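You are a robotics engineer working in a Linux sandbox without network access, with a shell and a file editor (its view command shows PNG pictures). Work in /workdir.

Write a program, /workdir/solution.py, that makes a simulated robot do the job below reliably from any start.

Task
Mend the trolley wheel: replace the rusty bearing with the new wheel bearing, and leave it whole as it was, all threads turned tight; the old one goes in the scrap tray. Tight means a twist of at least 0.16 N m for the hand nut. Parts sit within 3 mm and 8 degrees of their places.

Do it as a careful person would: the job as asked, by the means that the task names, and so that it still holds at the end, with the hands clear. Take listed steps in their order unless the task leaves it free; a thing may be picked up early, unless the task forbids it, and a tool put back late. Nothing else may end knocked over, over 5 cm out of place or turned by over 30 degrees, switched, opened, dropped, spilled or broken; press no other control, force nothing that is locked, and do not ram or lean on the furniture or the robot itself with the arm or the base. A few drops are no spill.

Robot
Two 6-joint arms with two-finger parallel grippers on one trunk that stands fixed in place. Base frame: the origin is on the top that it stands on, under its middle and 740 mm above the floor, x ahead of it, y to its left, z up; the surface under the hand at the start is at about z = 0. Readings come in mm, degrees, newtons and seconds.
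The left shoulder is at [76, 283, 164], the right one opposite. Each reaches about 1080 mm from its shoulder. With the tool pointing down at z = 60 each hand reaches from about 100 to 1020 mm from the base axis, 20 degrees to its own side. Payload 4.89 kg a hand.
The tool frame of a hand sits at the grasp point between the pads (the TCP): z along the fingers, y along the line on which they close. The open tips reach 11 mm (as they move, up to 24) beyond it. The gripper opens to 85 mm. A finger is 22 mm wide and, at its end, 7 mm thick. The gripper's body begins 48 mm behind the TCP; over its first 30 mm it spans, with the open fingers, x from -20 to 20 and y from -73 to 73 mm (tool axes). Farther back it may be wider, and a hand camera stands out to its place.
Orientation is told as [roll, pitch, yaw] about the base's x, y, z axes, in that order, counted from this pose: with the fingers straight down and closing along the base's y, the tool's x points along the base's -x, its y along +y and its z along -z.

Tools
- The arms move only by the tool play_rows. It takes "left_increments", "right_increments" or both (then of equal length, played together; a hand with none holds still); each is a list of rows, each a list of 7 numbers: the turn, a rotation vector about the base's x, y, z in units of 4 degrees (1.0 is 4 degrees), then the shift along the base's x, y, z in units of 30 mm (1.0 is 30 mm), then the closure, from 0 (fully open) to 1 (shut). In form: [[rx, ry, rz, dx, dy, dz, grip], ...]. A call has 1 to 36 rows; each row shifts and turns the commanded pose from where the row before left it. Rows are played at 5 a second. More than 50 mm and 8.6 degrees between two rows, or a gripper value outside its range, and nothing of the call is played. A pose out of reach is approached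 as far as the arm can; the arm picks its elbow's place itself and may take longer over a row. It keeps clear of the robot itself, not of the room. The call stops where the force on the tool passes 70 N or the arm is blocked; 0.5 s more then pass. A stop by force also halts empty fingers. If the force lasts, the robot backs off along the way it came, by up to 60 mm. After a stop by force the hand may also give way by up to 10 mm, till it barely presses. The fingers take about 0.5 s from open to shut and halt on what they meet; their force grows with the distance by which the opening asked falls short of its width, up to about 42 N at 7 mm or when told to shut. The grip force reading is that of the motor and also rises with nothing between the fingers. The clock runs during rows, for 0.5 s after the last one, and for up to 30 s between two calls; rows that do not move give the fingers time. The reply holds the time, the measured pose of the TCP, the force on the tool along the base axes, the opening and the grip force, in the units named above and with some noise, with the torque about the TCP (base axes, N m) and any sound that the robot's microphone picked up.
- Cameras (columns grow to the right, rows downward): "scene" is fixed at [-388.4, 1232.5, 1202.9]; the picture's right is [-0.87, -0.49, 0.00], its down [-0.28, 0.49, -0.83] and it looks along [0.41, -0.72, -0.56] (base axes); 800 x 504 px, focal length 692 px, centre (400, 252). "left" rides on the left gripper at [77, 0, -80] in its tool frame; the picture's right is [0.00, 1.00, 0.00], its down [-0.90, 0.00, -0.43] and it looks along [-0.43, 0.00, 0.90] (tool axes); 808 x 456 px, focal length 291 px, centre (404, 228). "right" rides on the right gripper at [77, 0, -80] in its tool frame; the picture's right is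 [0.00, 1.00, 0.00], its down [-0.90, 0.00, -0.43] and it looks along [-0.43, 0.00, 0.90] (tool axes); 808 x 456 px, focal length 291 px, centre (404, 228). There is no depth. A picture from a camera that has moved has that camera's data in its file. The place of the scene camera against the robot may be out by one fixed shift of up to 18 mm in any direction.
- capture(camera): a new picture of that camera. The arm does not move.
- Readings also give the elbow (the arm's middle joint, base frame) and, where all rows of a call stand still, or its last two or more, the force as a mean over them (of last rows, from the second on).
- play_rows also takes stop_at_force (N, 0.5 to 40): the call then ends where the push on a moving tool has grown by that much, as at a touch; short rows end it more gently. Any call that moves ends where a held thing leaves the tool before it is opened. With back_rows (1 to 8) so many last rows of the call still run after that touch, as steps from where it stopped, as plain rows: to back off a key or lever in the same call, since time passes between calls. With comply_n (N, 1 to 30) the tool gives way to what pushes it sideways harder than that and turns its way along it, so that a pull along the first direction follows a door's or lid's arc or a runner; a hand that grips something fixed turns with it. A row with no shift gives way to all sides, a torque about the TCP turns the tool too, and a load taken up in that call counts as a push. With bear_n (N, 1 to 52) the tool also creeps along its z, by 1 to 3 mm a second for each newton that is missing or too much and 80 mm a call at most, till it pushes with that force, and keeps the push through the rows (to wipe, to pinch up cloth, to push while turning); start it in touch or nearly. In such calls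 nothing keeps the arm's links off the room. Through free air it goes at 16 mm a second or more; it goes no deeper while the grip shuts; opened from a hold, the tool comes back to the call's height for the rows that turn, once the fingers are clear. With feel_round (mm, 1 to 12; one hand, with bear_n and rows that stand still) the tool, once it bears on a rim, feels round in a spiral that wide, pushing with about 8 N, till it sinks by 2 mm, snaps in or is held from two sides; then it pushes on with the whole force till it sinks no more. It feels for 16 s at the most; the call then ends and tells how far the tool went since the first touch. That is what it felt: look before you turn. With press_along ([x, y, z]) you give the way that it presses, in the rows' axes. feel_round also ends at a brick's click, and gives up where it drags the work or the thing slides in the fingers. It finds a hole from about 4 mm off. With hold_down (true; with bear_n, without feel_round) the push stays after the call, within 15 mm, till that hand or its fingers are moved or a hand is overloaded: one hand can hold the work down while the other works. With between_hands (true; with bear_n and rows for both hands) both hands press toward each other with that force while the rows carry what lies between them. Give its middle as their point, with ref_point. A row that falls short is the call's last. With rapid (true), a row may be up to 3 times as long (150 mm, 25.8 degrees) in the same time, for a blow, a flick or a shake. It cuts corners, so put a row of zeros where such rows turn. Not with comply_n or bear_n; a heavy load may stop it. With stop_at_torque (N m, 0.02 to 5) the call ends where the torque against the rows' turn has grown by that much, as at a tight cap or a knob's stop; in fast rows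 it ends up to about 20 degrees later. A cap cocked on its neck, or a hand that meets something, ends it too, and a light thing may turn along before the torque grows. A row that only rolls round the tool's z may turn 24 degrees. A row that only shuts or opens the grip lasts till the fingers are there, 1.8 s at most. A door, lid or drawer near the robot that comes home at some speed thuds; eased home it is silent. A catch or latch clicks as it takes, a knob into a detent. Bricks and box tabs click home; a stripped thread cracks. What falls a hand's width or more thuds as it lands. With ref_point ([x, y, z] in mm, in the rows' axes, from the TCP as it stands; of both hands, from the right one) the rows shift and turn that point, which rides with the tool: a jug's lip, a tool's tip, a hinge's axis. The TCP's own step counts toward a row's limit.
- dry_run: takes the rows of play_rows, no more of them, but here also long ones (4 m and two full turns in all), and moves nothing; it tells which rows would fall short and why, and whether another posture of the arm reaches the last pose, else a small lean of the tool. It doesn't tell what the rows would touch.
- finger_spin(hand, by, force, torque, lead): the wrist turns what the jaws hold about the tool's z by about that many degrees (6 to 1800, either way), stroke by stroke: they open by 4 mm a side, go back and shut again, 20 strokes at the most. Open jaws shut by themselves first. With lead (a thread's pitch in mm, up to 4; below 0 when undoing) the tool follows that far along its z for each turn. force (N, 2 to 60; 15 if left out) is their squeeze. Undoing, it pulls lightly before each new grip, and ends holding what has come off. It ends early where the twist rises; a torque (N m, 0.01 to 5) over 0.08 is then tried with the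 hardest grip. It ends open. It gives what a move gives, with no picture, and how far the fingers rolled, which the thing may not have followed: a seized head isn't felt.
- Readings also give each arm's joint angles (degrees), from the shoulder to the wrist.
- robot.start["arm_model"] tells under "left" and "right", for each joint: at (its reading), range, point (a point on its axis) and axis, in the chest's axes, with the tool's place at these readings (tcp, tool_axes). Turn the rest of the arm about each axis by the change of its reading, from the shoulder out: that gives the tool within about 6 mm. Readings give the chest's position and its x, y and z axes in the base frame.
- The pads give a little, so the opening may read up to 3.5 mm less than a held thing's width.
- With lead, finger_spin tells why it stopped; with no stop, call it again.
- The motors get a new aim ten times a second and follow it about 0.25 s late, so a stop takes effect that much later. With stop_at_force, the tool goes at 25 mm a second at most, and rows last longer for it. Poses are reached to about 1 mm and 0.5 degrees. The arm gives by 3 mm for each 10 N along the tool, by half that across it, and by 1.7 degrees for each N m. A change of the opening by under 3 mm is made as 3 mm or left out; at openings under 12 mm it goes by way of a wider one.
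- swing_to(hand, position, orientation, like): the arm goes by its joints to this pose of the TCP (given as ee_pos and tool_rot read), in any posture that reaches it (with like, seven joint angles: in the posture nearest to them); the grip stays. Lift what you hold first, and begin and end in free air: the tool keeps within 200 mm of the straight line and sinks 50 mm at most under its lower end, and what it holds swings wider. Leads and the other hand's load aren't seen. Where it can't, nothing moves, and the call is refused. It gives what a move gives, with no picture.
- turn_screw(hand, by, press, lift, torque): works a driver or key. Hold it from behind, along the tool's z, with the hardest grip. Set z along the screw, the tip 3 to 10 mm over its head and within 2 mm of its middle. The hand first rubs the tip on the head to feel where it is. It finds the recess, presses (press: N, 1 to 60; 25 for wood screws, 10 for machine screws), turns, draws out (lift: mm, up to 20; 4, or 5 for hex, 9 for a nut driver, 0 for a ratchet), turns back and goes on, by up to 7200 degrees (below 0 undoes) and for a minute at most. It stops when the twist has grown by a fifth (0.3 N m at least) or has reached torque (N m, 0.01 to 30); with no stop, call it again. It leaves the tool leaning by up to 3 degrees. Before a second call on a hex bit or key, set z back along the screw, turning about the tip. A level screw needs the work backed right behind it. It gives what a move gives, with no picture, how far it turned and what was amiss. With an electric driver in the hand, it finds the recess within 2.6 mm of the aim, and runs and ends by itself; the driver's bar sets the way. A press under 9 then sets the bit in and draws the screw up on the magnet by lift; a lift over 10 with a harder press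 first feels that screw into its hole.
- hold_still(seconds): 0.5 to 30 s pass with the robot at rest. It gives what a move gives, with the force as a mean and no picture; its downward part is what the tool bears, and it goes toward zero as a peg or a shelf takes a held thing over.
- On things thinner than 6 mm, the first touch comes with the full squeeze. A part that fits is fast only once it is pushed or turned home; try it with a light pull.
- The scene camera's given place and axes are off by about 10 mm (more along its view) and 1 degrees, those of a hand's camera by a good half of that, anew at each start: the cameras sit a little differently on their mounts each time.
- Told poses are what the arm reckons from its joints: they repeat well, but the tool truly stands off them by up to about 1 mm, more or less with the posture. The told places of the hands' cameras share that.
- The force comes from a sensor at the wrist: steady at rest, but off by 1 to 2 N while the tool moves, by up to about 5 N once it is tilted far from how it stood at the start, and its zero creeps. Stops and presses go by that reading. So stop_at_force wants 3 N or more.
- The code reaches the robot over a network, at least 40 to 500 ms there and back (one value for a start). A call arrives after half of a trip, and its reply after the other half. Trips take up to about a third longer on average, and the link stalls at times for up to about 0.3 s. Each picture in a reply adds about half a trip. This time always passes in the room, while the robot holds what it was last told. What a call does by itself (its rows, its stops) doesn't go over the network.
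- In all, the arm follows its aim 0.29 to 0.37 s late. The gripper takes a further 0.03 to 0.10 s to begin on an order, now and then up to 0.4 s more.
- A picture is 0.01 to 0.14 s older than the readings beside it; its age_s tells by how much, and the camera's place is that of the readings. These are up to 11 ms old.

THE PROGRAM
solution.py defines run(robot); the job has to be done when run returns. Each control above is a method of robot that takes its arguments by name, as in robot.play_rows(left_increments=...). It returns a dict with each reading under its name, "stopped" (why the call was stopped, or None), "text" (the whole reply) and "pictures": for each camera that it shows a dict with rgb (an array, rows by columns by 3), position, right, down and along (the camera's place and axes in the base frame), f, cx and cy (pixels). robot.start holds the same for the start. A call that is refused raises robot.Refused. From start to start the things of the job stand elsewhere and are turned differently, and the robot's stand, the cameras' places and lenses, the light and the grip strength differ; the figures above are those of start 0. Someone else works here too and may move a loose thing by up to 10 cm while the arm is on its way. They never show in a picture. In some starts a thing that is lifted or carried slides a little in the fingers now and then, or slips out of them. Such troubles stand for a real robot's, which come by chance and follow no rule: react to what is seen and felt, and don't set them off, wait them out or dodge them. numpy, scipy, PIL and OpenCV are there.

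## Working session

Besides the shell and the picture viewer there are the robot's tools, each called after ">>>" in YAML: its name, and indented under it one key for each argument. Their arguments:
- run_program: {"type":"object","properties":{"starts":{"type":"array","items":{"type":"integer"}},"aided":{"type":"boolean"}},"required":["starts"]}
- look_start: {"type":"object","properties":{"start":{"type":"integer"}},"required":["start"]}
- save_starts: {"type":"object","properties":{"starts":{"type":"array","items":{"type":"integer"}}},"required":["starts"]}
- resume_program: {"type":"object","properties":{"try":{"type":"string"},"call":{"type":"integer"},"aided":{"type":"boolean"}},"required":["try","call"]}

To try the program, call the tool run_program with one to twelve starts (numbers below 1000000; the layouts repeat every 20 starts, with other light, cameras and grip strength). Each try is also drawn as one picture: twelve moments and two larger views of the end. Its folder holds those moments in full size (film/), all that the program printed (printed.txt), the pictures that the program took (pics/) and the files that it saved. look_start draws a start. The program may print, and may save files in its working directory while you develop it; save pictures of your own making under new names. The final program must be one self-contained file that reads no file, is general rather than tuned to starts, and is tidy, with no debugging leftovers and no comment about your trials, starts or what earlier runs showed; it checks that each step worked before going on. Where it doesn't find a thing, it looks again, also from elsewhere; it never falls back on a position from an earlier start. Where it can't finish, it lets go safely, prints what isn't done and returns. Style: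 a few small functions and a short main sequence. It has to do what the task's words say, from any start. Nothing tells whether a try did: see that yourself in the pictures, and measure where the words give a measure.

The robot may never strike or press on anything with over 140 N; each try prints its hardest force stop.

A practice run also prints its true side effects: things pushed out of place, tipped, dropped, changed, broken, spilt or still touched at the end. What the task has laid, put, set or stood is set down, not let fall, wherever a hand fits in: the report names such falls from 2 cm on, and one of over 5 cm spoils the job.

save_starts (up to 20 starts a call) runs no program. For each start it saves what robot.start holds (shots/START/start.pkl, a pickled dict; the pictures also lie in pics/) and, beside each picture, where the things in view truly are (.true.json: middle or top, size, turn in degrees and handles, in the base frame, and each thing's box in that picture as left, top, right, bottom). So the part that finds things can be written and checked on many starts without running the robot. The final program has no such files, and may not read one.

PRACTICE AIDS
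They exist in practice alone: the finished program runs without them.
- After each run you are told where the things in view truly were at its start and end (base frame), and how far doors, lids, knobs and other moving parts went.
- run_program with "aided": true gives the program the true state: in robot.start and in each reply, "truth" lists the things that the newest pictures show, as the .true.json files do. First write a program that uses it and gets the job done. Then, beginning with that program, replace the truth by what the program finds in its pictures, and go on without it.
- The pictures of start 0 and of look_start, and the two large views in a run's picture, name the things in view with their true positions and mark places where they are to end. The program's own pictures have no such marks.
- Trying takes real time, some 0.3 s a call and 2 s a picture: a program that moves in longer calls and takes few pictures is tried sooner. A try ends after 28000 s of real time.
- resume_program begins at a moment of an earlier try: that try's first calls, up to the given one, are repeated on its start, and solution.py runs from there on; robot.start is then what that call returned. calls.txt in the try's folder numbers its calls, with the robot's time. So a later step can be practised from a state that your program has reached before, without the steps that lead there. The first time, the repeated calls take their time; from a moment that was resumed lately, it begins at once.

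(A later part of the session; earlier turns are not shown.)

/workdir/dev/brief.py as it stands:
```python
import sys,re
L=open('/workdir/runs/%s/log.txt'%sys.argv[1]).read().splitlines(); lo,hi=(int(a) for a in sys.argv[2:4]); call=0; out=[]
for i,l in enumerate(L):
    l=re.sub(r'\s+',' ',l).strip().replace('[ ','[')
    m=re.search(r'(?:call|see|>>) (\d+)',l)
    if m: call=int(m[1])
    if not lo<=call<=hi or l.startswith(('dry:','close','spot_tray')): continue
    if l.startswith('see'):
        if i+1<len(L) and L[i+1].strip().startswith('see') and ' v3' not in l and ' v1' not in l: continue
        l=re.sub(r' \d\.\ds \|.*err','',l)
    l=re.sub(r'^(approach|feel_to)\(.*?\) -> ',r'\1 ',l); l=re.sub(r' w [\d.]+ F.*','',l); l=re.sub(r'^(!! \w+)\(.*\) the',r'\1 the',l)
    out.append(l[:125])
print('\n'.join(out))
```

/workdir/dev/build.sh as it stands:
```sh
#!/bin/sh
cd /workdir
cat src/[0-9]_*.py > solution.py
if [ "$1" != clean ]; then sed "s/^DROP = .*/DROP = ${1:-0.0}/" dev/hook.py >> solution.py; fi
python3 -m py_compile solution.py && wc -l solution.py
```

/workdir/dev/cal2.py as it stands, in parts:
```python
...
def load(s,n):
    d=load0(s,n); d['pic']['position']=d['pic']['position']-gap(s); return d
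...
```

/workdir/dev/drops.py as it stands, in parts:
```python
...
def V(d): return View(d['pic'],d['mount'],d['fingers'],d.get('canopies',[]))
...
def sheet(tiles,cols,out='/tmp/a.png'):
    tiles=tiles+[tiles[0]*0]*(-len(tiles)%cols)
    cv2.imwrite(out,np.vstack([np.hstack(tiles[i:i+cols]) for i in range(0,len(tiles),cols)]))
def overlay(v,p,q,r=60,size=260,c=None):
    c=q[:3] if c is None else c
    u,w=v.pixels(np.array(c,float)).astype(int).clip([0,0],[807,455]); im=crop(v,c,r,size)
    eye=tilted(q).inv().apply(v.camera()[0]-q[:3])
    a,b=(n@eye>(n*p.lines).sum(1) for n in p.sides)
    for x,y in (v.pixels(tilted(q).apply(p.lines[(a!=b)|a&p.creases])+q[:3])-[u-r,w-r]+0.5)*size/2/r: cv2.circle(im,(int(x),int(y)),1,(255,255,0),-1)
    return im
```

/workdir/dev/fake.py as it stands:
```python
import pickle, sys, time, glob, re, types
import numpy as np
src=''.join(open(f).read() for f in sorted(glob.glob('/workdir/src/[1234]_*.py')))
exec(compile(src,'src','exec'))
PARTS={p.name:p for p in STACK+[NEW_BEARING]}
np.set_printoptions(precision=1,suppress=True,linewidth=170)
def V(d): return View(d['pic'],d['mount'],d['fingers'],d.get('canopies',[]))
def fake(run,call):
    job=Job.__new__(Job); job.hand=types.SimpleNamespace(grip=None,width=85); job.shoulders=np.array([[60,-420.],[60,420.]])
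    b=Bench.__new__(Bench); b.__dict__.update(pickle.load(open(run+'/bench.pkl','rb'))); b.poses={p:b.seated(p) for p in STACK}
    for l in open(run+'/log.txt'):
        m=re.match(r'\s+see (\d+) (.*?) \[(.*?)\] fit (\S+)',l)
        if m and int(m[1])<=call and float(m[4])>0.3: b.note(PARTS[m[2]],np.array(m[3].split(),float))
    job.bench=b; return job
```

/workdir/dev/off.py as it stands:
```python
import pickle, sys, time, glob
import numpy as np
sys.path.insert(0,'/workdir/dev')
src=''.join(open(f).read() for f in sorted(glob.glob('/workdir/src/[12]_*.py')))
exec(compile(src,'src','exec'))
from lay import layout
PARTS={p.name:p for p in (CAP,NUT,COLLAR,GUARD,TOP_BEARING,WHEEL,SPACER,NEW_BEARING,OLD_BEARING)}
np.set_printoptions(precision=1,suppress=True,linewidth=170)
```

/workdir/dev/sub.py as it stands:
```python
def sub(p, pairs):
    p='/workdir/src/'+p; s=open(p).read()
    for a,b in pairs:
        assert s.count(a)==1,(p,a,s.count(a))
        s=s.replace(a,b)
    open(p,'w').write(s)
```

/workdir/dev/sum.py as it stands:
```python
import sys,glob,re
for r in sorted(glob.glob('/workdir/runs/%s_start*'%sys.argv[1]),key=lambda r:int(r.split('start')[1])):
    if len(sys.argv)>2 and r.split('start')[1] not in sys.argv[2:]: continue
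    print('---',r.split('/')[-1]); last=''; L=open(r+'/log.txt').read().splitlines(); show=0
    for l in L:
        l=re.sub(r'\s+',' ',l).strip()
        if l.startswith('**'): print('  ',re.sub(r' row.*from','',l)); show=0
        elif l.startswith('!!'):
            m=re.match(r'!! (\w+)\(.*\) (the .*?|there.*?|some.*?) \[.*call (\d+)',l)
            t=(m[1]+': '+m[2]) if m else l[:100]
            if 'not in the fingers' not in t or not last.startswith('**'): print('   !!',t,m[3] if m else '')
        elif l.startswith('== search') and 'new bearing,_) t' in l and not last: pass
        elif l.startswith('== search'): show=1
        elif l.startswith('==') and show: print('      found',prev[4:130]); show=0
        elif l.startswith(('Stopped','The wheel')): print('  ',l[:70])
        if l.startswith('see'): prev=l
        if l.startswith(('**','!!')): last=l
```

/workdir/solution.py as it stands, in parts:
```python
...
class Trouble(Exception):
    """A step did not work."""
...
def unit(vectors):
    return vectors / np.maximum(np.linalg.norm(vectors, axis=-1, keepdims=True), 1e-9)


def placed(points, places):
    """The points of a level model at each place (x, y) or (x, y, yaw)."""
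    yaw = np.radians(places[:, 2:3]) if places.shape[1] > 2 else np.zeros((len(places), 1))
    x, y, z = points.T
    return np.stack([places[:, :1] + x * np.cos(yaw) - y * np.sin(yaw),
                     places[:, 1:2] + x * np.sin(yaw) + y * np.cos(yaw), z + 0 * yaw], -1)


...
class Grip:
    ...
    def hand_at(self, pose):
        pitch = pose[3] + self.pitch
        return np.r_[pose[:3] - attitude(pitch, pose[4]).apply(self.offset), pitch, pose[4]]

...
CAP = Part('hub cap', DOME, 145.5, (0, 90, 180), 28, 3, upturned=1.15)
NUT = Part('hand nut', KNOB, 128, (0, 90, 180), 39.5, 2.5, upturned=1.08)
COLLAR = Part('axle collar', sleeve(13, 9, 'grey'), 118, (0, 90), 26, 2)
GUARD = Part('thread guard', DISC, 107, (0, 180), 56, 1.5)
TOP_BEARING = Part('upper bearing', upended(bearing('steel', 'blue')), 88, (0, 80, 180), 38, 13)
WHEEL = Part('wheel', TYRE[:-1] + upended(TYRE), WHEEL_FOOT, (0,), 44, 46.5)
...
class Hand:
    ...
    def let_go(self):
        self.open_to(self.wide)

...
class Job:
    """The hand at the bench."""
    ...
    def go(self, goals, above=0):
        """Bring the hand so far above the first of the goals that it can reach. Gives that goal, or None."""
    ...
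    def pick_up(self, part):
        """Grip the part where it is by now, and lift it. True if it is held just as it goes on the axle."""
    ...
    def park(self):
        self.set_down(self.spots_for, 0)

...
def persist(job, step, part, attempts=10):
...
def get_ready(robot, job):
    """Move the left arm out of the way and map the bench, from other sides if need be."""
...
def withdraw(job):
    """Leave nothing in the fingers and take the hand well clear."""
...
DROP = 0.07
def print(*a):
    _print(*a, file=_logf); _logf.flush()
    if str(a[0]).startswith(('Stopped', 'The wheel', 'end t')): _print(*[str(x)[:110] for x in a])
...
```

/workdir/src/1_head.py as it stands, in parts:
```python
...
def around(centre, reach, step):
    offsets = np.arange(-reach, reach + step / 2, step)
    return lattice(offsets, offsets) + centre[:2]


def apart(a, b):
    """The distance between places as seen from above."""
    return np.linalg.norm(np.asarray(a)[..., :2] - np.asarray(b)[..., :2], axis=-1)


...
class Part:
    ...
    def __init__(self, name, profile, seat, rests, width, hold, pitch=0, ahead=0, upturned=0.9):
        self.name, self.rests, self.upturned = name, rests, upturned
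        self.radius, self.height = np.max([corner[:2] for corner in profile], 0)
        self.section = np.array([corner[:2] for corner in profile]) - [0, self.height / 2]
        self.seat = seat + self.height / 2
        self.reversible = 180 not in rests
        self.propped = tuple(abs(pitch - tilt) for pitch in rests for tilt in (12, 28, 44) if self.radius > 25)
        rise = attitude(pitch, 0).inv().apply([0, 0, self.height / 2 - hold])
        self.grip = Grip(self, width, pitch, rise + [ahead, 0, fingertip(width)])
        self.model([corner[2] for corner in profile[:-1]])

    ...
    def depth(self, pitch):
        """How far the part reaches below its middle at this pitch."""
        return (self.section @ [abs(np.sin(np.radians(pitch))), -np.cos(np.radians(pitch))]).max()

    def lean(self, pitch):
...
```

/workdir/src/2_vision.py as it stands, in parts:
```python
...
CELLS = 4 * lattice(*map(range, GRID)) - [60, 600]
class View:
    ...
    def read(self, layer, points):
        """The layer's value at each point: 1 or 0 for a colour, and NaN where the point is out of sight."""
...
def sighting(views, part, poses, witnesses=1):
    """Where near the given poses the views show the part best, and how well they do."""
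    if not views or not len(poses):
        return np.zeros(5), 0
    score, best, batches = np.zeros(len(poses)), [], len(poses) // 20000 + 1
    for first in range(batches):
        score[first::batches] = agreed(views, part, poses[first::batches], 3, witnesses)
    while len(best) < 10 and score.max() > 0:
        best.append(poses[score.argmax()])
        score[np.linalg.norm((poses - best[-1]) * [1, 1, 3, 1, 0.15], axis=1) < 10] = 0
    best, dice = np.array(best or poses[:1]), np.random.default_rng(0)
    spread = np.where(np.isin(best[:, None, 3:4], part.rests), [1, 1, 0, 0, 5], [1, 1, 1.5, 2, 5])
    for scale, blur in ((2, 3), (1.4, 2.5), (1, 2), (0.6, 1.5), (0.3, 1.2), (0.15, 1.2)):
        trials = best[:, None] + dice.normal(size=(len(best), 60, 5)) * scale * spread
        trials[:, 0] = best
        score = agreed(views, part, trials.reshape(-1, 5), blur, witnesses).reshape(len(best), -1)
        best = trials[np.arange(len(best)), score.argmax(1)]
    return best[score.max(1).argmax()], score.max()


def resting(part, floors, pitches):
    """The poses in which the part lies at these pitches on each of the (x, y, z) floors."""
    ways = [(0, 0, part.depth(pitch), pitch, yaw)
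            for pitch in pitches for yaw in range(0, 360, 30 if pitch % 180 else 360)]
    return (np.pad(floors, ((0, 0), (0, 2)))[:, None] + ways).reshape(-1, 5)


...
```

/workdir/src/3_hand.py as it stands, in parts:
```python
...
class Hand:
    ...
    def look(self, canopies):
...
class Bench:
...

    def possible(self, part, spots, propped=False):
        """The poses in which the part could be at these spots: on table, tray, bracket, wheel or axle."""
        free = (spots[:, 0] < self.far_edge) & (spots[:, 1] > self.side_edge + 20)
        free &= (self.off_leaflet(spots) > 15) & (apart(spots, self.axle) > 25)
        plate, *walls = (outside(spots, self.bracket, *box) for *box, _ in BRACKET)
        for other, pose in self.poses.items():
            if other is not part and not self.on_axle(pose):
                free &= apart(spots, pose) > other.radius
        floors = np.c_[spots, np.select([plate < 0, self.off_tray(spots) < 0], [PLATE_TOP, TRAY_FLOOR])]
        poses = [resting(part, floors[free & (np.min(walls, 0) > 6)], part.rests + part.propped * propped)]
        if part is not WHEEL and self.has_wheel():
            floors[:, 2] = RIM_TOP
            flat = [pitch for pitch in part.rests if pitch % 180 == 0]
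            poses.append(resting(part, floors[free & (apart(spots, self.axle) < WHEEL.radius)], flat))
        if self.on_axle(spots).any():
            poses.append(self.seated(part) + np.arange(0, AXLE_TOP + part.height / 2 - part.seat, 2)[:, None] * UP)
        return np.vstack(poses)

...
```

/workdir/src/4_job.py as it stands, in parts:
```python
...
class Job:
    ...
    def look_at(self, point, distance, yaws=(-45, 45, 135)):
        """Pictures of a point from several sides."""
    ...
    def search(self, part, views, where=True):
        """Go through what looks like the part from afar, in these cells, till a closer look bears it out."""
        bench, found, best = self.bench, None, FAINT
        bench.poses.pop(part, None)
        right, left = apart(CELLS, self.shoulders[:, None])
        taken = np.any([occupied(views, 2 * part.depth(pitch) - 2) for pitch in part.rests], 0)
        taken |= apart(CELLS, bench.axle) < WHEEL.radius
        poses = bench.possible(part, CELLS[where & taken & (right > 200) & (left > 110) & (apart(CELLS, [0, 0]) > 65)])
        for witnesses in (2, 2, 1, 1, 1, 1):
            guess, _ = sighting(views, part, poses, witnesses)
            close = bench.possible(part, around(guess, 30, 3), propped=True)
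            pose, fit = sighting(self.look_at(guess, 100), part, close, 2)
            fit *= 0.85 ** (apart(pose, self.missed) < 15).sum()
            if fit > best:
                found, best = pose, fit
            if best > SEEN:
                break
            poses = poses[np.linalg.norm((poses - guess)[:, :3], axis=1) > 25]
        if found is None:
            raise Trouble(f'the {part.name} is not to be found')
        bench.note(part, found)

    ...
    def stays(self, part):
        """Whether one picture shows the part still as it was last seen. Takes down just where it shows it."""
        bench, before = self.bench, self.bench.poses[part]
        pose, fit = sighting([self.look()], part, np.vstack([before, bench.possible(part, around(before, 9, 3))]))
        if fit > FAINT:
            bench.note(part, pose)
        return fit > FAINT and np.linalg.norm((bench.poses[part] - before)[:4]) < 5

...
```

View /tmp/a.png

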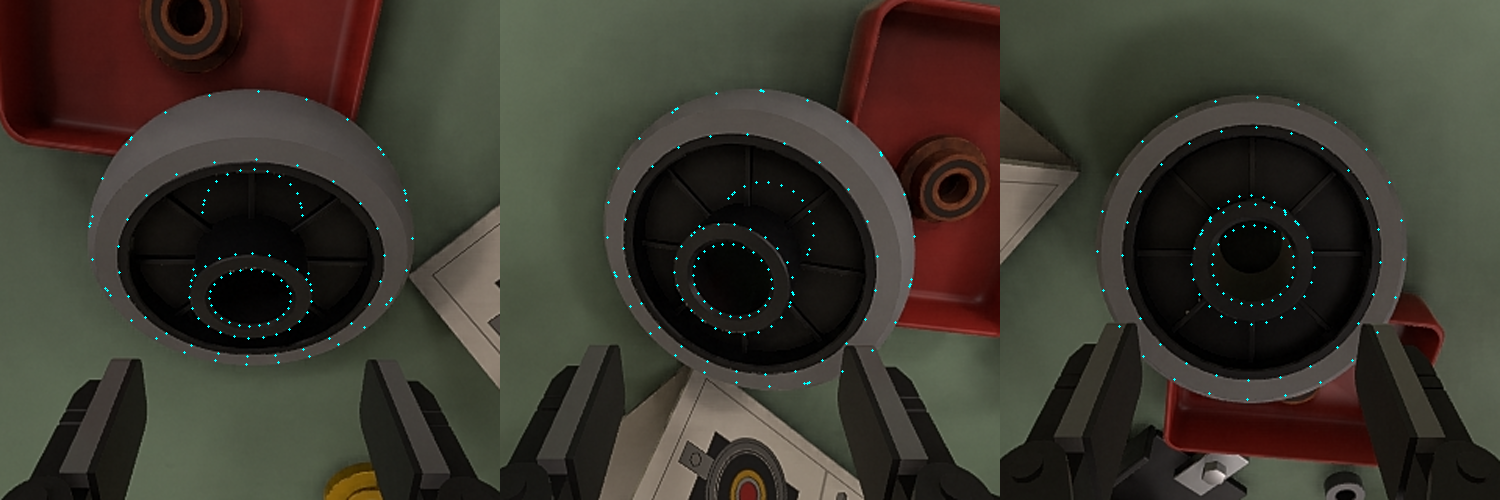

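```bash
cd /workdir; python3 - <<'E'
exec(open('dev/sub.py').read())
sub('1_head.py',[("for tilt in (12, 28, 44) if","for tilt in (10, 20, 30, 42) if")])
sub('2_vision.py',[("[:, None] + ways).reshape(-1, 5)","[:, None] + np.reshape(ways, (-1, 5))).reshape(-1, 5)")])
sub('3_hand.py',[("def possible(self, part, spots, propped=False):","def possible(self, part, spots, pitches):"),
("(np.min(walls, 0) > 6)], part.rests + part.propped * propped)]","(np.min(walls, 0) > 6)], pitches)]"),
("flat = [pitch for pitch in part.rests if pitch % 180 == 0]","flat = [pitch for pitch in pitches if pitch % 180 == 0]")])
sub('4_job.py',[("""            close = bench.possible(part, around(guess, 30, 3), propped=True)
            pose, fit = sighting(self.look_at(guess, 100), part, close, 2)
            fit *= 0.85 ** (apart(pose, self.missed) < 15).sum()
            if fit > best:
                found, best = pose, fit
""","""            close = self.look_at(guess, 100)
            for pitches in (part.rests, part.propped):
                pose, fit = sighting(close, part, bench.possible(part, around(guess, 30, 3), pitches), 2)
                fit *= 0.85 ** (apart(pose, self.missed) < 15).sum()
                if fit > best:
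                    found, best = pose, fit
"""),
("""        poses = bench.possible(part, CELLS[where & taken & (right > 200) & (left > 110) & (apart(CELLS, [0, 0]) > 65)])
""","""        within_reach = (right > 200) & (left > 110) & (apart(CELLS, [0, 0]) > 65)
        poses = bench.possible(part, CELLS[where & taken & within_reach], part.rests)
"""),
("""        pose, fit = sighting([self.look()], part, np.vstack([before, bench.possible(part, around(before, 9, 3))]))
""","""        poses = np.vstack([before, bench.possible(part, around(before, 9, 3), part.rests)])
        pose, fit = sighting([self.look()], part, poses)
""")])
E
dev/build.sh 0.0; grep -n "^30[3-6]\|^ *30[3-6]" runs/031_start43/calls.txt | cut -c1-150
```

```text
1168 solution.py
303:303 536.5 s dry_run
304:304 538.1 s play_rows
305:305 540.0 s play_rows
306:306 541.1 s play_rows
```

```bash
cd /workdir; cat > dev/prop.py <<'E'

def _prop_run(robot):
    job = Job(robot); get_ready(robot, job); dice = robot.dice
    try:
        for part in (CAP, NUT, COLLAR, GUARD, TOP_BEARING, WHEEL):
            persist(job, take_off, part)
        for part, n in ((WHEEL, 0), (GUARD, 0), (WHEEL, 1), (GUARD, 1), (WHEEL, 2)):
            def toss(job, part):
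                for _ in range(3):
                    if job.pick_up(part): break
                    job.park()
                b = job.bench
                if n == 1: d = unit(np.r_[dice.normal(), -abs(dice.normal())]); spot = b.axle + d * dice.uniform(40, 90) * (1.3 if part is WHEEL else 0.7)
                else: spot = placed(np.array([[dice.uniform(-75, 75), dice.choice([-1, 1]) * dice.uniform(30, 75), 0]]), b.tray[None])[0, 0, :2]
                z = 75 if n != 1 else 60
                if n == 1 and apart(spot, b.axle) < part.radius + 45: z = 175
                job.go([part.grip.hand_at(np.r_[spot, z + part.height / 2, 0, 0])])
                print('  ** DROP', part.name, 'row from', job.hand.pose); job.hand.let_go()
            persist(job, toss, part)
            try:
                def again(job, part):
                    if part not in job.bench.poses: raise Trouble('lost')
                    job.pick_up(part); job.park()
                persist(job, again, part, 4)
                print('** RECOVERED', part.name, job.bench.poses[part])
            except Trouble as e: print('** LOST', part.name, e); raise
        print('The wheel is whole.')
    except Trouble as e: print('Stopped', e)
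    withdraw(job)
_run = _prop_run
E
dev/build.sh 0.0 && cat dev/prop.py >> solution.py; rm -rf runs/029_start* runs/028_start* runs/023_start*
```

```text
1168 solution.py
```

>>> run_program:
  starts: [3,5,9,17]
  aided: true

```text
start 3: the program ran to its end; ended at 1009 s after 891 calls; force stops 0; side effects: none; picture: runs/032_start3/film.png
truly, at the start (base frame, mm): thread guard middle [254.0, 82.0, 113.0], turned -90.0 degrees; spoked wheel middle [254.0, 82.0, 72.0], turned -90.0 degrees; axle collar middle [254.0, 82.0, 123.0], turned -90.0 degrees; hand nut middle [254.0, 82.0, 135.0], turned -90.0 degrees; hub cap middle [254.0, 82.0, 156.0], turned -90.0 degrees; scrap tray top [279.0, -91.0, 4.0], turned -142.0 degrees; leaflet middle [520.0, 115.0, 133.0], turned -90.0 degrees; scrap tray middle [279.0, -91.0, 15.0], turned -142.0 degrees
truly, at the end (base frame, mm): wheel bearing middle [28.0, -131.0, 10.0], turned -33.0 degrees; wheel bearing middle [129.0, -110.0, 10.0], turned -87.0 degrees; thread guard middle [254.0, 82.0, 32.0], turned -121.0 degrees; thread guard middle [549.0, -220.0, 6.0], turned 132.0 degrees; spacer tube middle [254.0, 82.0, 72.0], turned -113.0 degrees; spoked wheel middle [137.0, -195.0, 27.0], turned -86.0 degrees; axle collar middle [119.0, -64.0, 5.0], turned 5.0 degrees; hand nut middle [440.0, -380.0, 8.0], turned -164.0 degrees; hub cap middle [316.0, 224.0, 10.0], turned -75.0 degrees; rusty bearing middle [254.0, 82.0, 47.0], turned -121.0 degrees; scrap tray top [315.0, -122.0, 4.0], turned -119.0 degrees; scrap tray middle [315.0, -122.0, 15.0], turned -119.0 degrees
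Stopped the wheel is out of reach
end t 1008.5 calls 891 test drops 0 cpu 64

start 5: the program ran to its end; ended at 570 s after 371 calls; force stops 0; side effects: none; picture: runs/032_start5/film.png
truly, at the start (base frame, mm): wheel bearing middle [186.0, -180.0, 10.0], turned 53.0 degrees; thread guard middle [304.0, 82.0, 113.0], turned -90.0 degrees; spoked wheel middle [304.0, 82.0, 72.0], turned -90.0 degrees; axle collar middle [304.0, 82.0, 123.0], turned -90.0 degrees; hand nut middle [304.0, 82.0, 135.0], turned -90.0 degrees; hub cap middle [304.0, 82.0, 156.0], turned -90.0 degrees; scrap tray top [456.0, -131.0, 4.0], turned -3.0 degrees; leaflet middle [552.0, 147.0, 133.0], turned -90.0 degrees; scrap tray middle [456.0, -131.0, 15.0], turned -3.0 degrees
truly, at the end (base frame, mm): wheel bearing middle [186.0, -180.0, 10.0], turned 53.0 degrees; wheel bearing middle [184.0, -24.0, 10.0], turned -90.0 degrees; thread guard middle [304.0, 82.0, 32.0], turned -90.0 degrees; thread guard middle [487.0, -119.0, 10.0], turned -87.0 degrees; spacer tube middle [304.0, 82.0, 72.0], turned -90.0 degrees; spoked wheel middle [419.0, -293.0, 27.0], turned 54.0 degrees; axle collar middle [352.0, 235.0, 5.0], turned -90.0 degrees; hand nut middle [315.0, -124.0, 8.0], turned -144.0 degrees; hub cap middle [256.0, -65.0, 10.0], turned -75.0 degrees; rusty bearing middle [304.0, 82.0, 47.0], turned -90.0 degrees; scrap tray top [457.0, -131.0, 4.0], turned -3.0 degrees; scrap tray middle [457.0, -131.0, 15.0], turned -3.0 degrees; leaflet middle [560.0, 148.0, 133.0], turned -88.0 degrees
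Stopped the thread guard is out of reach
end t 570.3 calls 371 test drops 0 cpu 30

start 9: the program ran to its end; ended at 695 s after 394 calls; force stops 0; side effects: none; picture: runs/032_start9/film.png
truly, at the start (base frame, mm): wheel bearing middle [290.0, -70.0, 10.0], turned 148.0 degrees; thread guard middle [354.0, 82.0, 32.0], turned -90.0 degrees; thread guard middle [354.0, 82.0, 113.0], turned -90.0 degrees; spoked wheel middle [354.0, 82.0, 72.0], turned -90.0 degrees; axle collar middle [354.0, 82.0, 123.0], turned -90.0 degrees; hand nut middle [354.0, 82.0, 135.0], turned -90.0 degrees; hub cap middle [354.0, 82.0, 156.0], turned -90.0 degrees; scrap tray top [427.0, -229.0, 4.0], turned -84.0 degrees; leaflet middle [600.0, 82.0, 133.0], turned -89.0 degrees; scrap tray middle [427.0, -229.0, 15.0], turned -84.0 degrees
truly, at the end (base frame, mm): 
Stopped the wheel is out of reach
end t 694.9 calls 394 test drops 0 cpu 46

start 17: the program ran to its end; ended at 1402 s after 870 calls; force stops 0; side effects: none; picture: runs/032_start17/film.png
truly, at the start (base frame, mm): thread guard middle [254.0, 82.0, 113.0], turned -90.0 degrees; spoked wheel middle [254.0, 82.0, 72.0], turned -90.0 degrees; hand nut middle [254.0, 82.0, 135.0], turned -90.0 degrees; hub cap middle [254.0, 82.0, 156.0], turned -90.0 degrees; scrap tray top [314.0, -66.0, 4.0], turned -166.0 degrees; leaflet middle [507.0, 144.0, 133.0], turned -92.0 degrees; scrap tray middle [314.0, -66.0, 15.0], turned -166.0 degrees
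truly, at the end (base frame, mm): 
The wheel is whole.
end t 1401.9 calls 870 test drops 0 cpu 111
```

```bash
cd /workdir; python3 dev/sum.py 032 | cut -c1-170 | awk '!/out of reach/ || c[$0~/x/]++<12'
```

```text
--- 032_start3
   ** DROP wheel [233.3 -51.4 143.3 0.2 -0.4]
      found 216 wheel [194.6 -49. 27.2 -0.5 -39. ] fit 0.41 v3 1.1s | spoked wheel err [-0.4 -0. 0.2] tilt 1
   ** RECOVERED wheel [ 411.7 -260.1 27. 0. -20.6]
   ** DROP thread guard [ 235.5 -131. 96.4 -0.2 -0.1]
      found 281 thread guard [175.5 -94.2 5. 177.5 240.2] fit 0.56 v3 0.9s | thread guard err [-0.5 -0.2 -1. ] tilt 180
      found 319 thread guard [176.8 -92.1 5.5 180. -12.8] fit 0.48 v1 0.0s | thread guard err [ 0.8 1.9 -0.5] tilt 180
   !! move: the hand was stopped on its way 603
      found 580 thread guard [ 420. -196. 5.5 0. 0. ] fit 0.00 v1 0.0s | spoked wheel err [ 8. 63. -21.5] tilt 0
   !! move: the hand was stopped on its way 631
      found 688 thread guard [ 547. -244.1 3.2 180.4 71.3] fit 0.63 v3 0.9s | thread guard err [-0. -0.1 -2.8] tilt 0
   ** RECOVERED thread guard [ 548.4 -220.2 5.5 0. 11.8]
      found 751 wheel [ 399.1 -159.2 32. 16.8 -31.5] fit 0.51 v3 1.4s | spoked wheel err [ 0.1 -0.2 -1. ] tilt 17
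   ** DROP wheel [233.6 32.6 243.8 0.1 0.2]
      found 815 wheel [ 137.6 -195.2 26. 1.3 129. ] fit 0.46 v3 1.4s | spoked wheel err [ 0.6 -0.2 -1. ] tilt 0
   !! approach: the wheel is out of reach 815
      found 851 wheel [ 137.4 -195.2 26.8 -1.4 -4.1] fit 0.46 v3 1.4s | spoked wheel err [ 0.4 -0.2 -0.2] tilt 0
   !! approach: the wheel is out of reach 851
      found 887 wheel [ 137.5 -194.9 26.7 0.9 189.6] fit 0.47 v3 1.5s | spoked wheel err [ 0.5 0.1 -0.3] tilt 0
   !! approach: the wheel is out of reach 887
   ** LOST wheel the wheel is out of reach
   Stopped the wheel is out of reach
--- 032_start5
   ** DROP wheel [ 399.1 -171.9 143.8 -0.2 0. ]
      found 214 wheel [ 364. -205.2 30.9 16.3 219.4] fit 0.42 v3 1.4s | spoked wheel err [ 1. -0.2 -1.1] tilt 16
   ** RECOVERED wheel [ 419.6 -292.6 27. 0. 1.5]
   ** DROP thread guard [500.9 -93.4 96.9 0.1 0.1]
      found 286 thread guard [ 487.4 -118.2 8. 180.7 217.4] fit 0.65 v3 0.9s | thread guard err [ 0.4 0.8 -2. ] tilt 0
   !! approach: the thread guard is out of reach 286
      found 326 thread guard [ 487.4 -118.2 6.8 173.4 30.1] fit 0.65 v3 0.9s | thread guard err [ 0.4 0.8 -3.2] tilt 0
   !! approach: the thread guard is out of reach 326
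      found 367 thread guard [ 487.3 -118.3 7.4 173. 64.9] fit 0.66 v3 1.0s | thread guard err [ 0.3 0.7 -2.6] tilt 0
   !! approach: the thread guard is out of reach 367
   ** LOST thread guard the thread guard is out of reach
   Stopped the thread guard is out of reach
--- 032_start9
   !! feel_to: the wheel is not in the fingers 162
      found 202 wheel [354.1 82.3 72. 0. 7.6] fit 0.47 v3 1.1s
   ** DROP wheel [ 493.2 -203.3 143.5 -0.2 0.4]
      found 270 wheel [ 528. -198.3 30. 18.4 3.7] fit 0.39 v3 1.5s
   !! approach: the wheel is out of reach 270
      found 336 wheel [ 529.3 -197. 29.8 15.8 351.4] fit 0.40 v3 1.5s
   !! approach: the wheel is out of reach 336
      found 390 wheel [ 527.7 -198.2 32. 18.6 1.8] fit 0.38 v3 1.4s
--- 032_start17
   !! feel_to: the wheel is not in the fingers 162
      found 202 wheel [253.9 81.2 72. 0. -7.1] fit 0.46 v3 1.0s | spacer tube err [-0.1 -0.8 0. ] tilt 0
   ** DROP wheel [345.6 -3.1 142.3 -0.1 0.2]
      found 320 wheel [249.7 98.5 55. 50.5 -4.9] fit 0.11 v3 1.2s | rusty bearing err [-4.3 16.5 8. ] tilt 0
   !! close: the fingers did not get the wheel 328
      found 422 wheel [275.1 68.2 30. 32.8 161.5] fit 0.12 v3 1.0s | thread guard err [ 21.1 -13.8 -2. ] tilt 180
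   ** RECOVERED wheel [ 372. -219.2 27. 0. -11.8]
      found 486 thread guard [ 520.8 -184. 5.1 -2.1 323.1] fit 0.60 v3 0.9s | thread guard err [-1.2 -0. -0.9] tilt 0
   ** DROP thread guard [ 289.4 -138.7 97. 0. 0. ]
      found 535 thread guard [ 276.5 -195.4 4.4 177.6 92.9] fit 0.58 v3 1.0s | thread guard err [-1.5 -0.4 -1.6] tilt 180
   ** RECOVERED thread guard [ 513.9 -203.2 5.5 0. 2.2]
      found 634 wheel [ 372.2 -219. 26.6 -0.3 140.5] fit 0.45 v3 1.3s | spoked wheel err [-0.8 -0. -0.4] tilt 0
   ** DROP wheel [348.5 51. 244. 0.2 -0.4]
      found 685 wheel [389.2 64.3 26.8 0. 147.9] fit 0.47 v3 1.1s | spoked wheel err [-0.8 -0.7 -0.2] tilt 0
   ** RECOVERED wheel [ 371.2 -219.3 27. 0. -13.4]
   ** DROP thread guard [229.3 54.2 197. -0.3 0.2]
      found 751 thread guard [ 57.1 -153.6 3.8 180.7 93.8] fit 0.60 v3 0.9s | thread guard err [ 0.1 -0.6 -2.2] tilt 0
   ** RECOVERED thread guard [ 507.8 -183.7 5.5 0. -1.8]
   ** DROP wheel [272.3 -4.5 143.5 0.1 -0.1]
      found 849 wheel [269.5 1.7 46.8 3.9 306.3] fit 0.41 v3 1.2s | spoked wheel err [-0.5 -0.3 -1.2] tilt 4
   ** RECOVERED wheel [ 363.4 -223.2 27. 0. 11.5]
   The wheel is whole.
```

```bash
cd /workdir; python3 dev/brief.py 032_start3 280 700 | grep -v "v4\|v7" | head -70;  python3 dev/brief.py 032_start17 236 425 | grep -v "v4\|v7" | head -50
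```

```text
see 281 thread guard [175.4 -94. 5.5 180. 12.5] fit 0.63 v3 [-0.6 0. -0.5] tilt 180
see 281 thread guard [175.5 -94.2 5. 177.5 240.2] fit 0.56 v3 [-0.5 -0.2 -1. ] tilt 180
== pick_up(thread guard) t 470.3 call 281
approach ('grip-220', False, array([181.8, -96. , 89.4, -40.1, 164.8]))
see 285 thread guard [176.1 -94.1 5.5 180. -4.6] fit 0.68 v1 [0.1 -0.1 -0.5] tilt 180
feel_to False [183.2 -95.6 23.3 -39.8 165. ]
see 287 thread guard [176.1 -94.1 5.5 180. -4.6] fit 0.00 v1 [0.1 -0.1 -0.5] tilt 180
== search(thread guard,_,_) t 499.4 call 299
see 308 thread guard [175.8 -94.1 5.5 180. 11.8] fit 0.63 v3 [-0.2 -0.1 -0.5] tilt 180
see 308 thread guard [175.8 -94.1 4.5 180.4 302.6] fit 0.56 v3 [-0.2 -0.1 -1.5] tilt 180
approach ('grip-220', False, array([179.5, -87. , 88.5, -40. , -120.1]))
see 317 thread guard [175.9 -93.6 5.5 180. -6.1] fit 0.68 v1 [-0.1 0.4 -0.5] tilt 180
feel_to False [179.5 -87.7 23.9 -39.8 -119.8]
see 319 thread guard [176.8 -92.1 5.5 180. -12.8] fit 0.48 v1 [0.8 1.9 -0.5] tilt 180
feel_to False [179.4 -88. 38.5 -39.8 -119.8]
== set_down(_,0) t 535.2 call 321
feel_to True [548.3 -240.1 30.7 65. -90.5]
see 329 thread guard [543.6 -232.2 5.5 0. -20.6] fit 0.27 v1 [-3.4 11.8 -0.5] tilt 0
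== search(thread guard,_,_) t 557.3 call 384
see 384 thread guard [547.2 -243.4 5.5 0. -13.1] fit 0.55 v1 [0.2 0.6 -0.5] tilt 0
see 432 thread guard [566. -234.8 5.5 180. 14. ] fit 0.18 v1 [19. 9.2 -0.5] tilt 0
see 464 thread guard [537.6 -223.7 5.5 180. -26.3] fit 0.12 v1 [-9.4 20.3 -0.5] tilt 0
see 516 thread guard [561.5 -259.2 5.5 180. 8.2] fit 0.07 v1 [14.5 -15.2 -0.5] tilt 0
see 556 thread guard [560.4 -215.3 5.5 180. -18.1] fit 0.06 v1 [13.4 28.7 -0.5] tilt 0
see 580 thread guard [420. -196. 5.5 0. 0. ] fit 0.00 v1 [8. 63. -21.5] tilt 0
>> 603 right hand out of reach, approached as far as the arm can: row 1 (row 1: joint 3 at its end (1 is at the shoulder); sh
!! move the hand was stopped on its way [537.3 -234. 717.6 60.2 -88.1] 70.7 call 603
== recover(thread guard,2) t 631.4 call 603
>> 605 right hand out of reach, approached as far as the arm can: row 1 (row 1: joint 3 at its end (1 is at the shoulder); sh
feel_to False [536.8 -233.8 717.2 60.2 -88.2]
>> 631 right hand out of reach, approached as far as the arm can: row 1 (row 1: joint 3 at its end (1 is at the shoulder); sh
!! move the hand was stopped on its way [523.4 -219. 709.7 58. -84.4] 70.7 call 631
== recover(thread guard,3) t 640.4 call 631
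>> 633 right hand out of reach, approached as far as the arm can: row 1 (row 1: joint 3 at its end (1 is at the shoulder); sh
feel_to False [522.4 -219.3 710.8 58. -84.5]
== search(thread guard,_) t 682.2 call 671
see 688 thread guard [546.9 -244. 5.5 0. 2.2] fit 0.73 v3 [-0.1 -0. -0.5] tilt 0
see 688 thread guard [547. -244.1 3.2 180.4 71.3] fit 0.63 v3 [-0. -0.1 -2.8] tilt 0
== pick_up(thread guard) t 698.0 call 688
approach ('grip0', True, array([547.3, -243.8, 85.7, 0.1, 0.1]))
see 693 thread guard [546.4 -244.4 5.5 0. 6.5] fit 0.73 v1 [-0.6 -0.4 -0.5] tilt 0
feel_to False [545.7 -243.9 21.5 -0.1 0.1]
see 695 thread guard [547.3 -244.2 5.5 0. 20.4] fit 0.64 v1 [0.3 -0.2 -0.5] tilt 0
feel_to False [545.8 -243.8 36.4 -0.3 0.1]
== set_down(_,0) t 716.0 call 697
feel_to True [547.9 -220.4 22. -0.2 -0.5]
== search(wheel,_) t 427.2 call 255
see 264 wheel [362.4 45.3 27. 0. 15.7] fit 0.25 v3 [-0.6 5.3 -5. ] tilt 16
see 264 wheel [368.6 35.5 31.7 27.7 123.8] fit 0.26 v3 [5.6 -4.5 -0.3] tilt 16
see 274 wheel [362. 44.9 27. 0. 7.4] fit 0.24 v3 [-1. 4.9 -5. ] tilt 16
see 274 wheel [369.2 36.1 34.4 31.3 126.7] fit 0.28 v3 [6.2 -3.9 2.4] tilt 16
see 285 wheel [251. 83.5 72. 0. 5.1] fit 0.13 v3 [-3. 1.5 0. ] tilt 0
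see 285 wheel [263.4 53.8 46.2 51.7 15.6] fit 0.12 v3 [9.4 -28.2 -0.8] tilt 0
see 296 wheel [371.3 41.7 27. 0. -5.8] fit 0.24 v3 [8.3 1.7 -5. ] tilt 16
see 296 wheel [366.9 38.9 31.5 19. 122.1] fit 0.27 v3 [3.9 -1.1 -0.5] tilt 16
see 306 wheel [362.1 44.9 27. 0. -4.1] fit 0.27 v3 [-0.9 4.9 -5. ] tilt 16
see 306 wheel [367.6 39.8 29. 16.8 131.3] fit 0.29 v3 [4.6 -0.2 -3. ] tilt 16
see 320 wheel [270. 97.5 33. 0. 12.9] fit 0.10 v3 [16. 15.5 1. ] tilt 180
see 320 wheel [249.7 98.5 55. 50.5 -4.9] fit 0.11 v3 [-4.3 16.5 8. ] tilt 0
== pick_up(wheel) t 551.6 call 320
approach ('grip0', True, array([359.6, 49.1, 133.7, 16.8, 131.6]))
see 325 wheel [365.2 39. 32.5 16.9 112.2] fit 0.35 v1 [2.2 -1. 0.5] tilt 16
feel_to False [357.3 47.9 72.3 16.9 131.1]
see 327 wheel [362.6 39.4 31.8 14. 96.2] fit 0.38 v1 [-0.4 -0.6 -0.2] tilt 16
!! close the fingers did not get the wheel [357.5 47.7 76.7 17.1 131.1] 35.7 call 328
== recover(wheel,2) t 564.7 call 328
feel_to False [356.8 47.7 136.7 16.7 131.2]
== search(wheel,_) t 599.7 call 354
see 363 wheel [364.7 50.2 27. 0. 19.5] fit 0.26 v3 [-0.3 5.2 -5. ] tilt 16
see 363 wheel [365.2 42.9 30.5 18.3 97.5] fit 0.34 v3 [0.2 -2.1 -1.5] tilt 16
see 372 wheel [363.5 50.5 27. 0. -0. ] fit 0.27 v3 [-1.5 5.5 -5. ] tilt 16
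see 372 wheel [368.9 39.6 35.4 31.7 115.1] fit 0.29 v3 [3.9 -5.4 3.4] tilt 16
see 384 wheel [364.8 53.1 27. 0. -2.7] fit 0.24 v3 [-0.2 8.1 -5. ] tilt 16
see 384 wheel [371.4 48.3 31.7 17.7 163.1] fit 0.27 v3 [6.4 3.3 -0.3] tilt 16
see 399 wheel [256.6 65.4 33. 0. 16.5] fit 0.11 v3 [2.6 -16.6 1. ] tilt 180
see 399 wheel [258.7 45.1 50.5 51.9 18.3] fit 0.11 v3 [4.7 -36.9 3.5] tilt 0
see 412 wheel [255.5 79.9 72. 0. -9.5] fit 0.12 v3 [1.5 -2.1 0. ] tilt 0
see 412 wheel [273.1 67.4 29.2 17.3 192.8] fit 0.12 v3 [19.1 -14.6 -2.8] tilt 180
see 422 wheel [275.9 76.7 33. 0. 5. ] fit 0.10 v3 [21.9 -5.3 1. ] tilt 180
see 422 wheel [275.1 68.2 30. 32.8 161.5] fit 0.12 v3 [21.1 -13.8 -2. ] tilt 180
== pick_up(wheel) t 727.4 call 422
approach ('grip0', True, array([363.6, 56.2, 134.7, 18.1, 97.4]))
```

View /workdir/runs/032_start3/film.png

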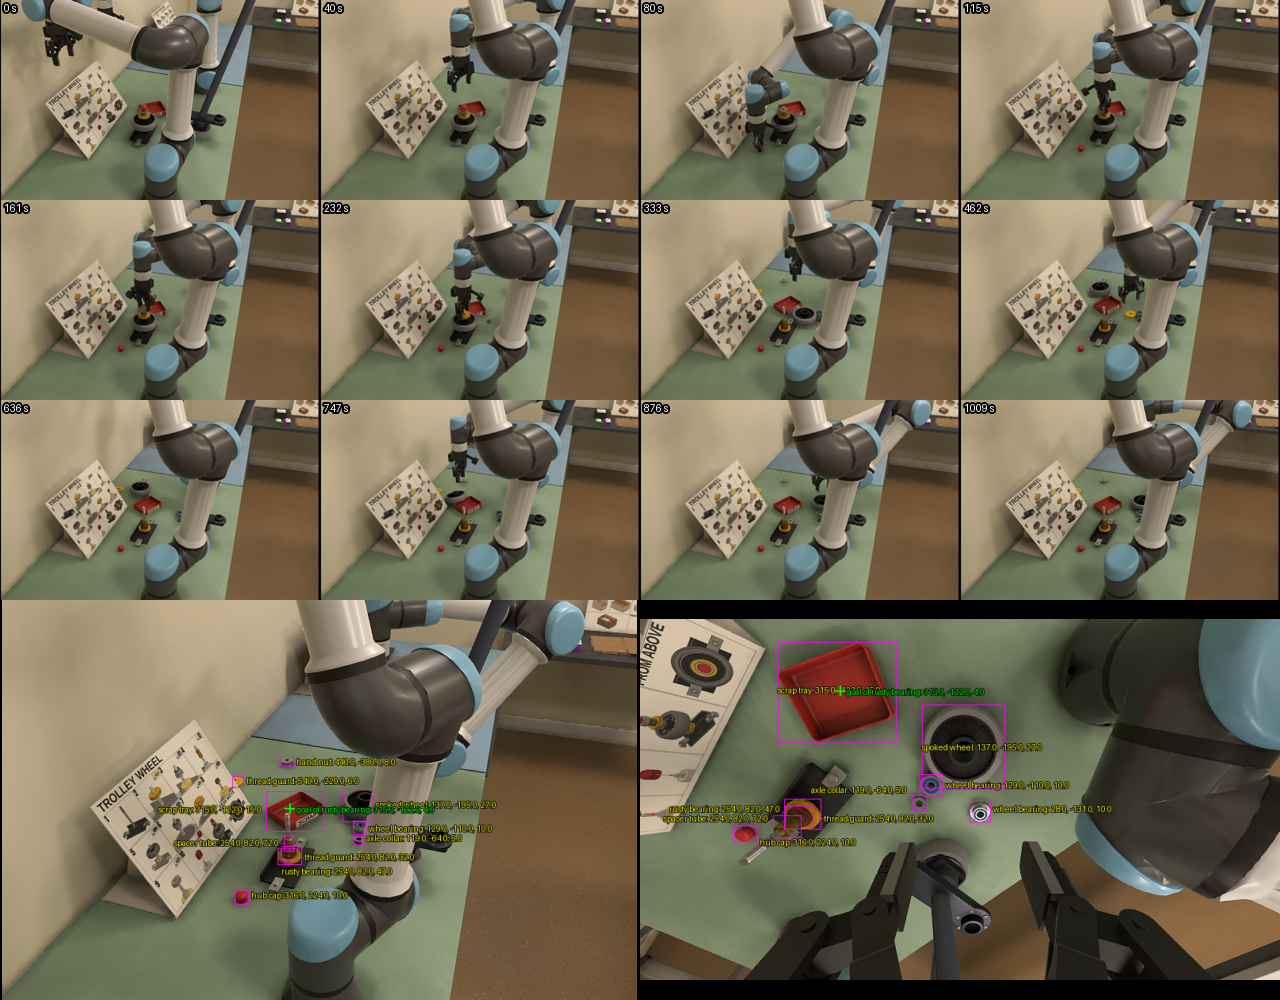

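```bash
cd /workdir; cat > /tmp/n18.py <<'E'
exec(open('/workdir/dev/drops.py').read())
exec(open('/workdir/dev/fake.py').read())
p=WHEEL; tiles=[]
for run,n,c in (('032_start17',264,(363,40)),('032_start17',296,(363,40)),('032_start17',363,(365,45)),('032_start17',372,(365,45)),('032_start9',270,(528,-198)),('031_start43',359,(354,-132))):
    run='/workdir/runs/'+run
    ds=[pickle.load(open(f,'rb')) for f in [f for f in sorted(glob.glob(run+'/v*.pkl')) if int(f[-8:-4])<=n][-3:]]
    vs=[V(d) for d in ds]; b=fake(run,n).bench; b.poses.pop(p,None)
    P=b.possible(p,around(np.array(c)+[5,-4],30,3),p.propped); out=[]
    q,f=sighting(vs,p,P,2); out.append((q,round(f,2)))
    for i in range(3): q,f=sighting(vs,p,q[None],2); out.append((q,round(f,2)))
    print(n,*out[::3],[[round(float(t(v,p,q[None],1.2)[0]),2) for t in (halo_match,face_match,line_match)] for v in vs])
    q=np.r_[c,32,16,90.]
    if 'start17' in run:
        for i in range(3): q,f=sighting(vs,p,q[None],2)
        print('    from truth',q,round(f,2))
    if n==264: tiles+=[overlay(v,p,q,160,500) for v in vs]
sheet(tiles,3)
E
python3 /tmp/n18.py
```

```text
264 (array([362.1,  39.6,  31.6,  13.2,  91.1]), np.float64(0.37)) (array([361.8,  39.5,  30.6,  14.2,  87. ]), np.float64(0.4)) [[0.69, 0.97, 0.6], [0.82, 0.99, 0.65], [0.78, 0.94, 0.63]]
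    from truth [361.8  39.5  30.8  15.   85.4] 0.4
296 (array([362.5,  39. ,  31.6,  15.8,  90.8]), np.float64(0.38)) (array([363.4,  38.8,  31. ,  17.1, 101.1]), np.float64(0.36)) [[0.69, 0.98, 0.65], [0.65, 0.96, 0.56], [0.78, 0.88, 0.66]]
    from truth [362.2  39.1  31.5  15.3  89.4] 0.38
363 (array([370. ,  45.5,  29.5,  17.3, 138. ]), np.float64(0.31)) (array([369.9,  45.6,  29.4,  16.3, 138.4]), np.float64(0.31)) [[0.87, 0.92, 0.52], [0.91, 0.91, 0.43], [0.74, 0.84, 0.38]]
    from truth [364.   44.1  32.3  14.2  85.1] 0.39
372 (array([368.5,  39.4,  35.5,  31.5, 114.4]), np.float64(0.3)) (array([369.2,  38.4,  33.8,  31.6, 114.1]), np.float64(0.3)) [[0.96, 0.88, 0.54], [0.91, 0.83, 0.33], [0.91, 0.81, 0.4]]
    from truth [364.   44.3  32.1  14.6  90. ] 0.39
270 (array([ 530.8, -197.1,   28.6,   11.7,   -7.4]), np.float64(0.4)) (array([ 529.6, -198.4,   31.4,   12.7,    0.9]), np.float64(0.46)) [[0.87, 1.0, 0.65], [0.91, 0.99, 0.63], [0.74, 0.98, 0.61]]
359 (array([ 353.2, -132.8,   33.7,   18.7,  318.3]), np.float64(0.44)) (array([ 354.3, -132.2,   33.8,   18.2,  310. ]), np.float64(0.49)) [[0.91, 1.0, 0.66], [0.91, 1.0, 0.67], [0.78, 1.0, 0.6]]
```

View /tmp/a.png

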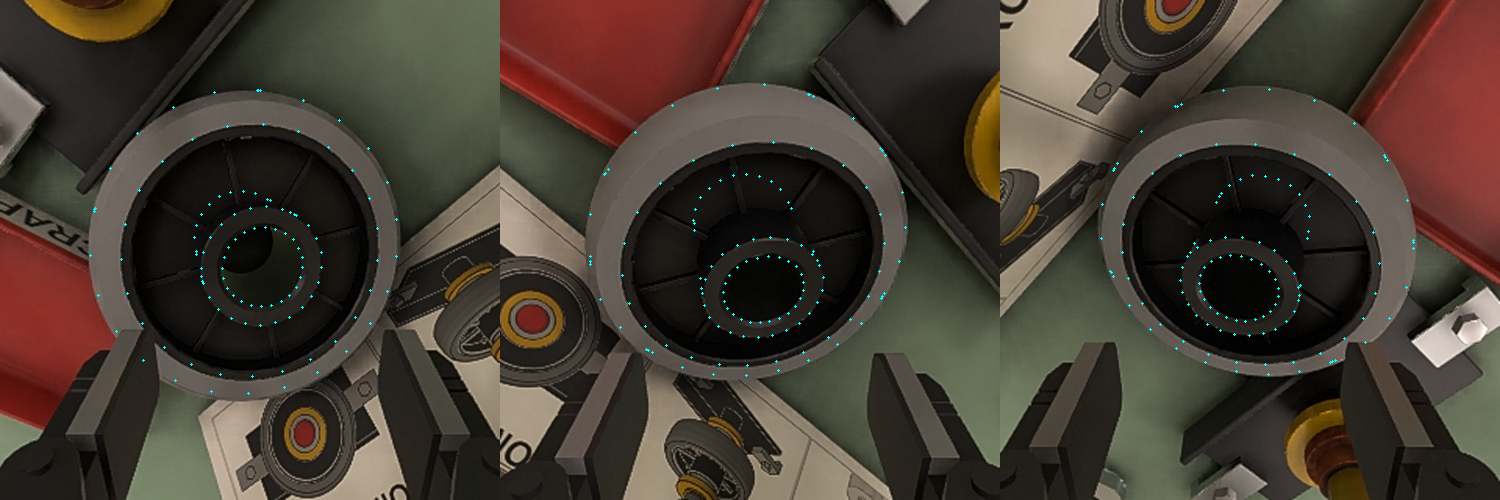

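```bash
cd /workdir; python3 - <<'E'
exec(open('dev/sub.py').read())
sub('1_head.py',[("""        return (self.section @ [abs(np.sin(np.radians(pitch))), -np.cos(np.radians(pitch))]).max()
""","""        return (np.stack([abs(np.sin(np.radians(pitch))), -np.cos(np.radians(pitch))], -1) @ self.section.T).max(-1)
""")])
sub('2_vision.py',[("""        trials[:, 0] = best
""","""        trials[:, 0] = best
        trials[..., 2] = np.maximum(trials[..., 2], part.depth(trials[..., 3]))
""")])
E
cat > /tmp/n18.py <<'E'
exec(open('/workdir/dev/drops.py').read())
exec(open('/workdir/dev/fake.py').read())
from multiprocessing import Pool
def one(e):
    run,n,c,p=e; p=PARTS[p]; run='/workdir/runs/'+run
    ds=[pickle.load(open(f,'rb')) for f in [f for f in sorted(glob.glob(run+'/v*.pkl')) if int(f[-8:-4])<=n][-3:]]
    vs=[V(d) for d in ds]; b=fake(run,n).bench; b.poses.pop(p,None)
    g,f=sighting(vs,p,b.possible(p,around(np.array(c)+[5,-4],30,3),p.rests),2); out='%d %s flat %s %.2f'%(n,c,g[:4],f)
    for reach,step in ((12,3),(16,4),(12,2)):
        q,f=sighting(vs,p,b.possible(p,around(g,reach,step),p.propped),2); out+=' | %s %.2f'%(q.round(),f)
    return out
W,G='wheel','thread guard'
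for l in Pool(2).imap(one,(('032_start17',264,(363,40),W),('032_start17',296,(363,40),W),('032_start17',363,(365,45),W),('032_start17',372,(365,45),W),('032_start17',384,(365,45),W),('032_start9',270,(528,-198),W),('031_start43',359,(354,-132),W),('032_start5',214,(363,-205),W),('032_start5',286,(487,-118),G),('032_start3',688,(547,-244),G),('032_start17',535,(276,-195),G))): print(l)
E
python3 /tmp/n18.py
```

```text
264 (363, 40) flat [363.   45.4  27.    0. ] 0.25 | [362.  39.  32.  15.  91.] 0.40 | [362.  39.  32.  15.  92.] 0.40 | [368.  41.  33.  19. 145.] 0.27
296 (363, 40) flat [362.6  45.2  27.    0. ] 0.24 | [363.  39.  32.  15.  94.] 0.38 | [362.  39.  32.  15.  88.] 0.39 | [363.  39.  32.  16.  95.] 0.38
363 (365, 45) flat [373.1  50.5  27.    0. ] 0.24 | [364.  44.  32.  15.  93.] 0.40 | [364.  44.  32.  14.  93.] 0.41 | [364.  44.  32.  15.  93.] 0.40
372 (365, 45) flat [364.4  50.4  27.    0. ] 0.27 | [364.  45.  32.  14.  94.] 0.39 | [364.  44.  32.  15.  95.] 0.39 | [364.  44.  32.  15.  95.] 0.39
384 (365, 45) flat [367.1  40.6  27.    0. ] 0.25 | [365.  44.  32.  15.  95.] 0.41 | [365.  44.  32.  14.  94.] 0.41 | [365.  41.  34.  20.  96.] 0.31
270 (528, -198) flat [ 535.8 -197.8   27.     0. ] 0.36 | [ 530. -199.   31.   13.    1.] 0.46 | [ 530. -197.   31.   13.  339.] 0.35 | [ 534. -198.   29.    5.    4.] 0.31
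359 (354, -132) flat [ 361.  -136.1   27.     0. ] 0.28 | [ 354. -133.   34.   17.  312.] 0.49 | [ 354. -132.   33.   19.  315.] 0.48 | [ 354. -133.   33.   17.  320.] 0.44
214 (363, -205) flat [ 363.9 -204.5   27.     0. ] 0.32 | [ 363. -205.   32.   16.  225.] 0.45 | [ 363. -205.   32.   17.  226.] 0.45 | [ 363. -205.   32.   16.  225.] 0.45
286 (487, -118) flat [ 487.2 -118.5    9.5    0. ] 0.80 | [ 487. -118.    8.  173.   46.] 0.65 | [ 487. -118.    8.  173.   46.] 0.65 | [ 487. -118.    8.  173.   46.] 0.65
688 (547, -244) flat [ 546.9 -244.1    5.5    0. ] 0.74 | [ 546. -244.    6.  179.  113.] 0.60 | [ 546. -244.    6.  179.  113.] 0.60 | [ 547. -244.    6.  180.  222.] 0.60
535 (276, -195) flat [ 276.7 -195.7    5.5  180. ] 0.65 | [ 277. -196.    6.  180.  235.] 0.57 | [ 277. -196.    6.  180.  235.] 0.57 | [ 277. -196.    6.  181.   31.] 0.57
```

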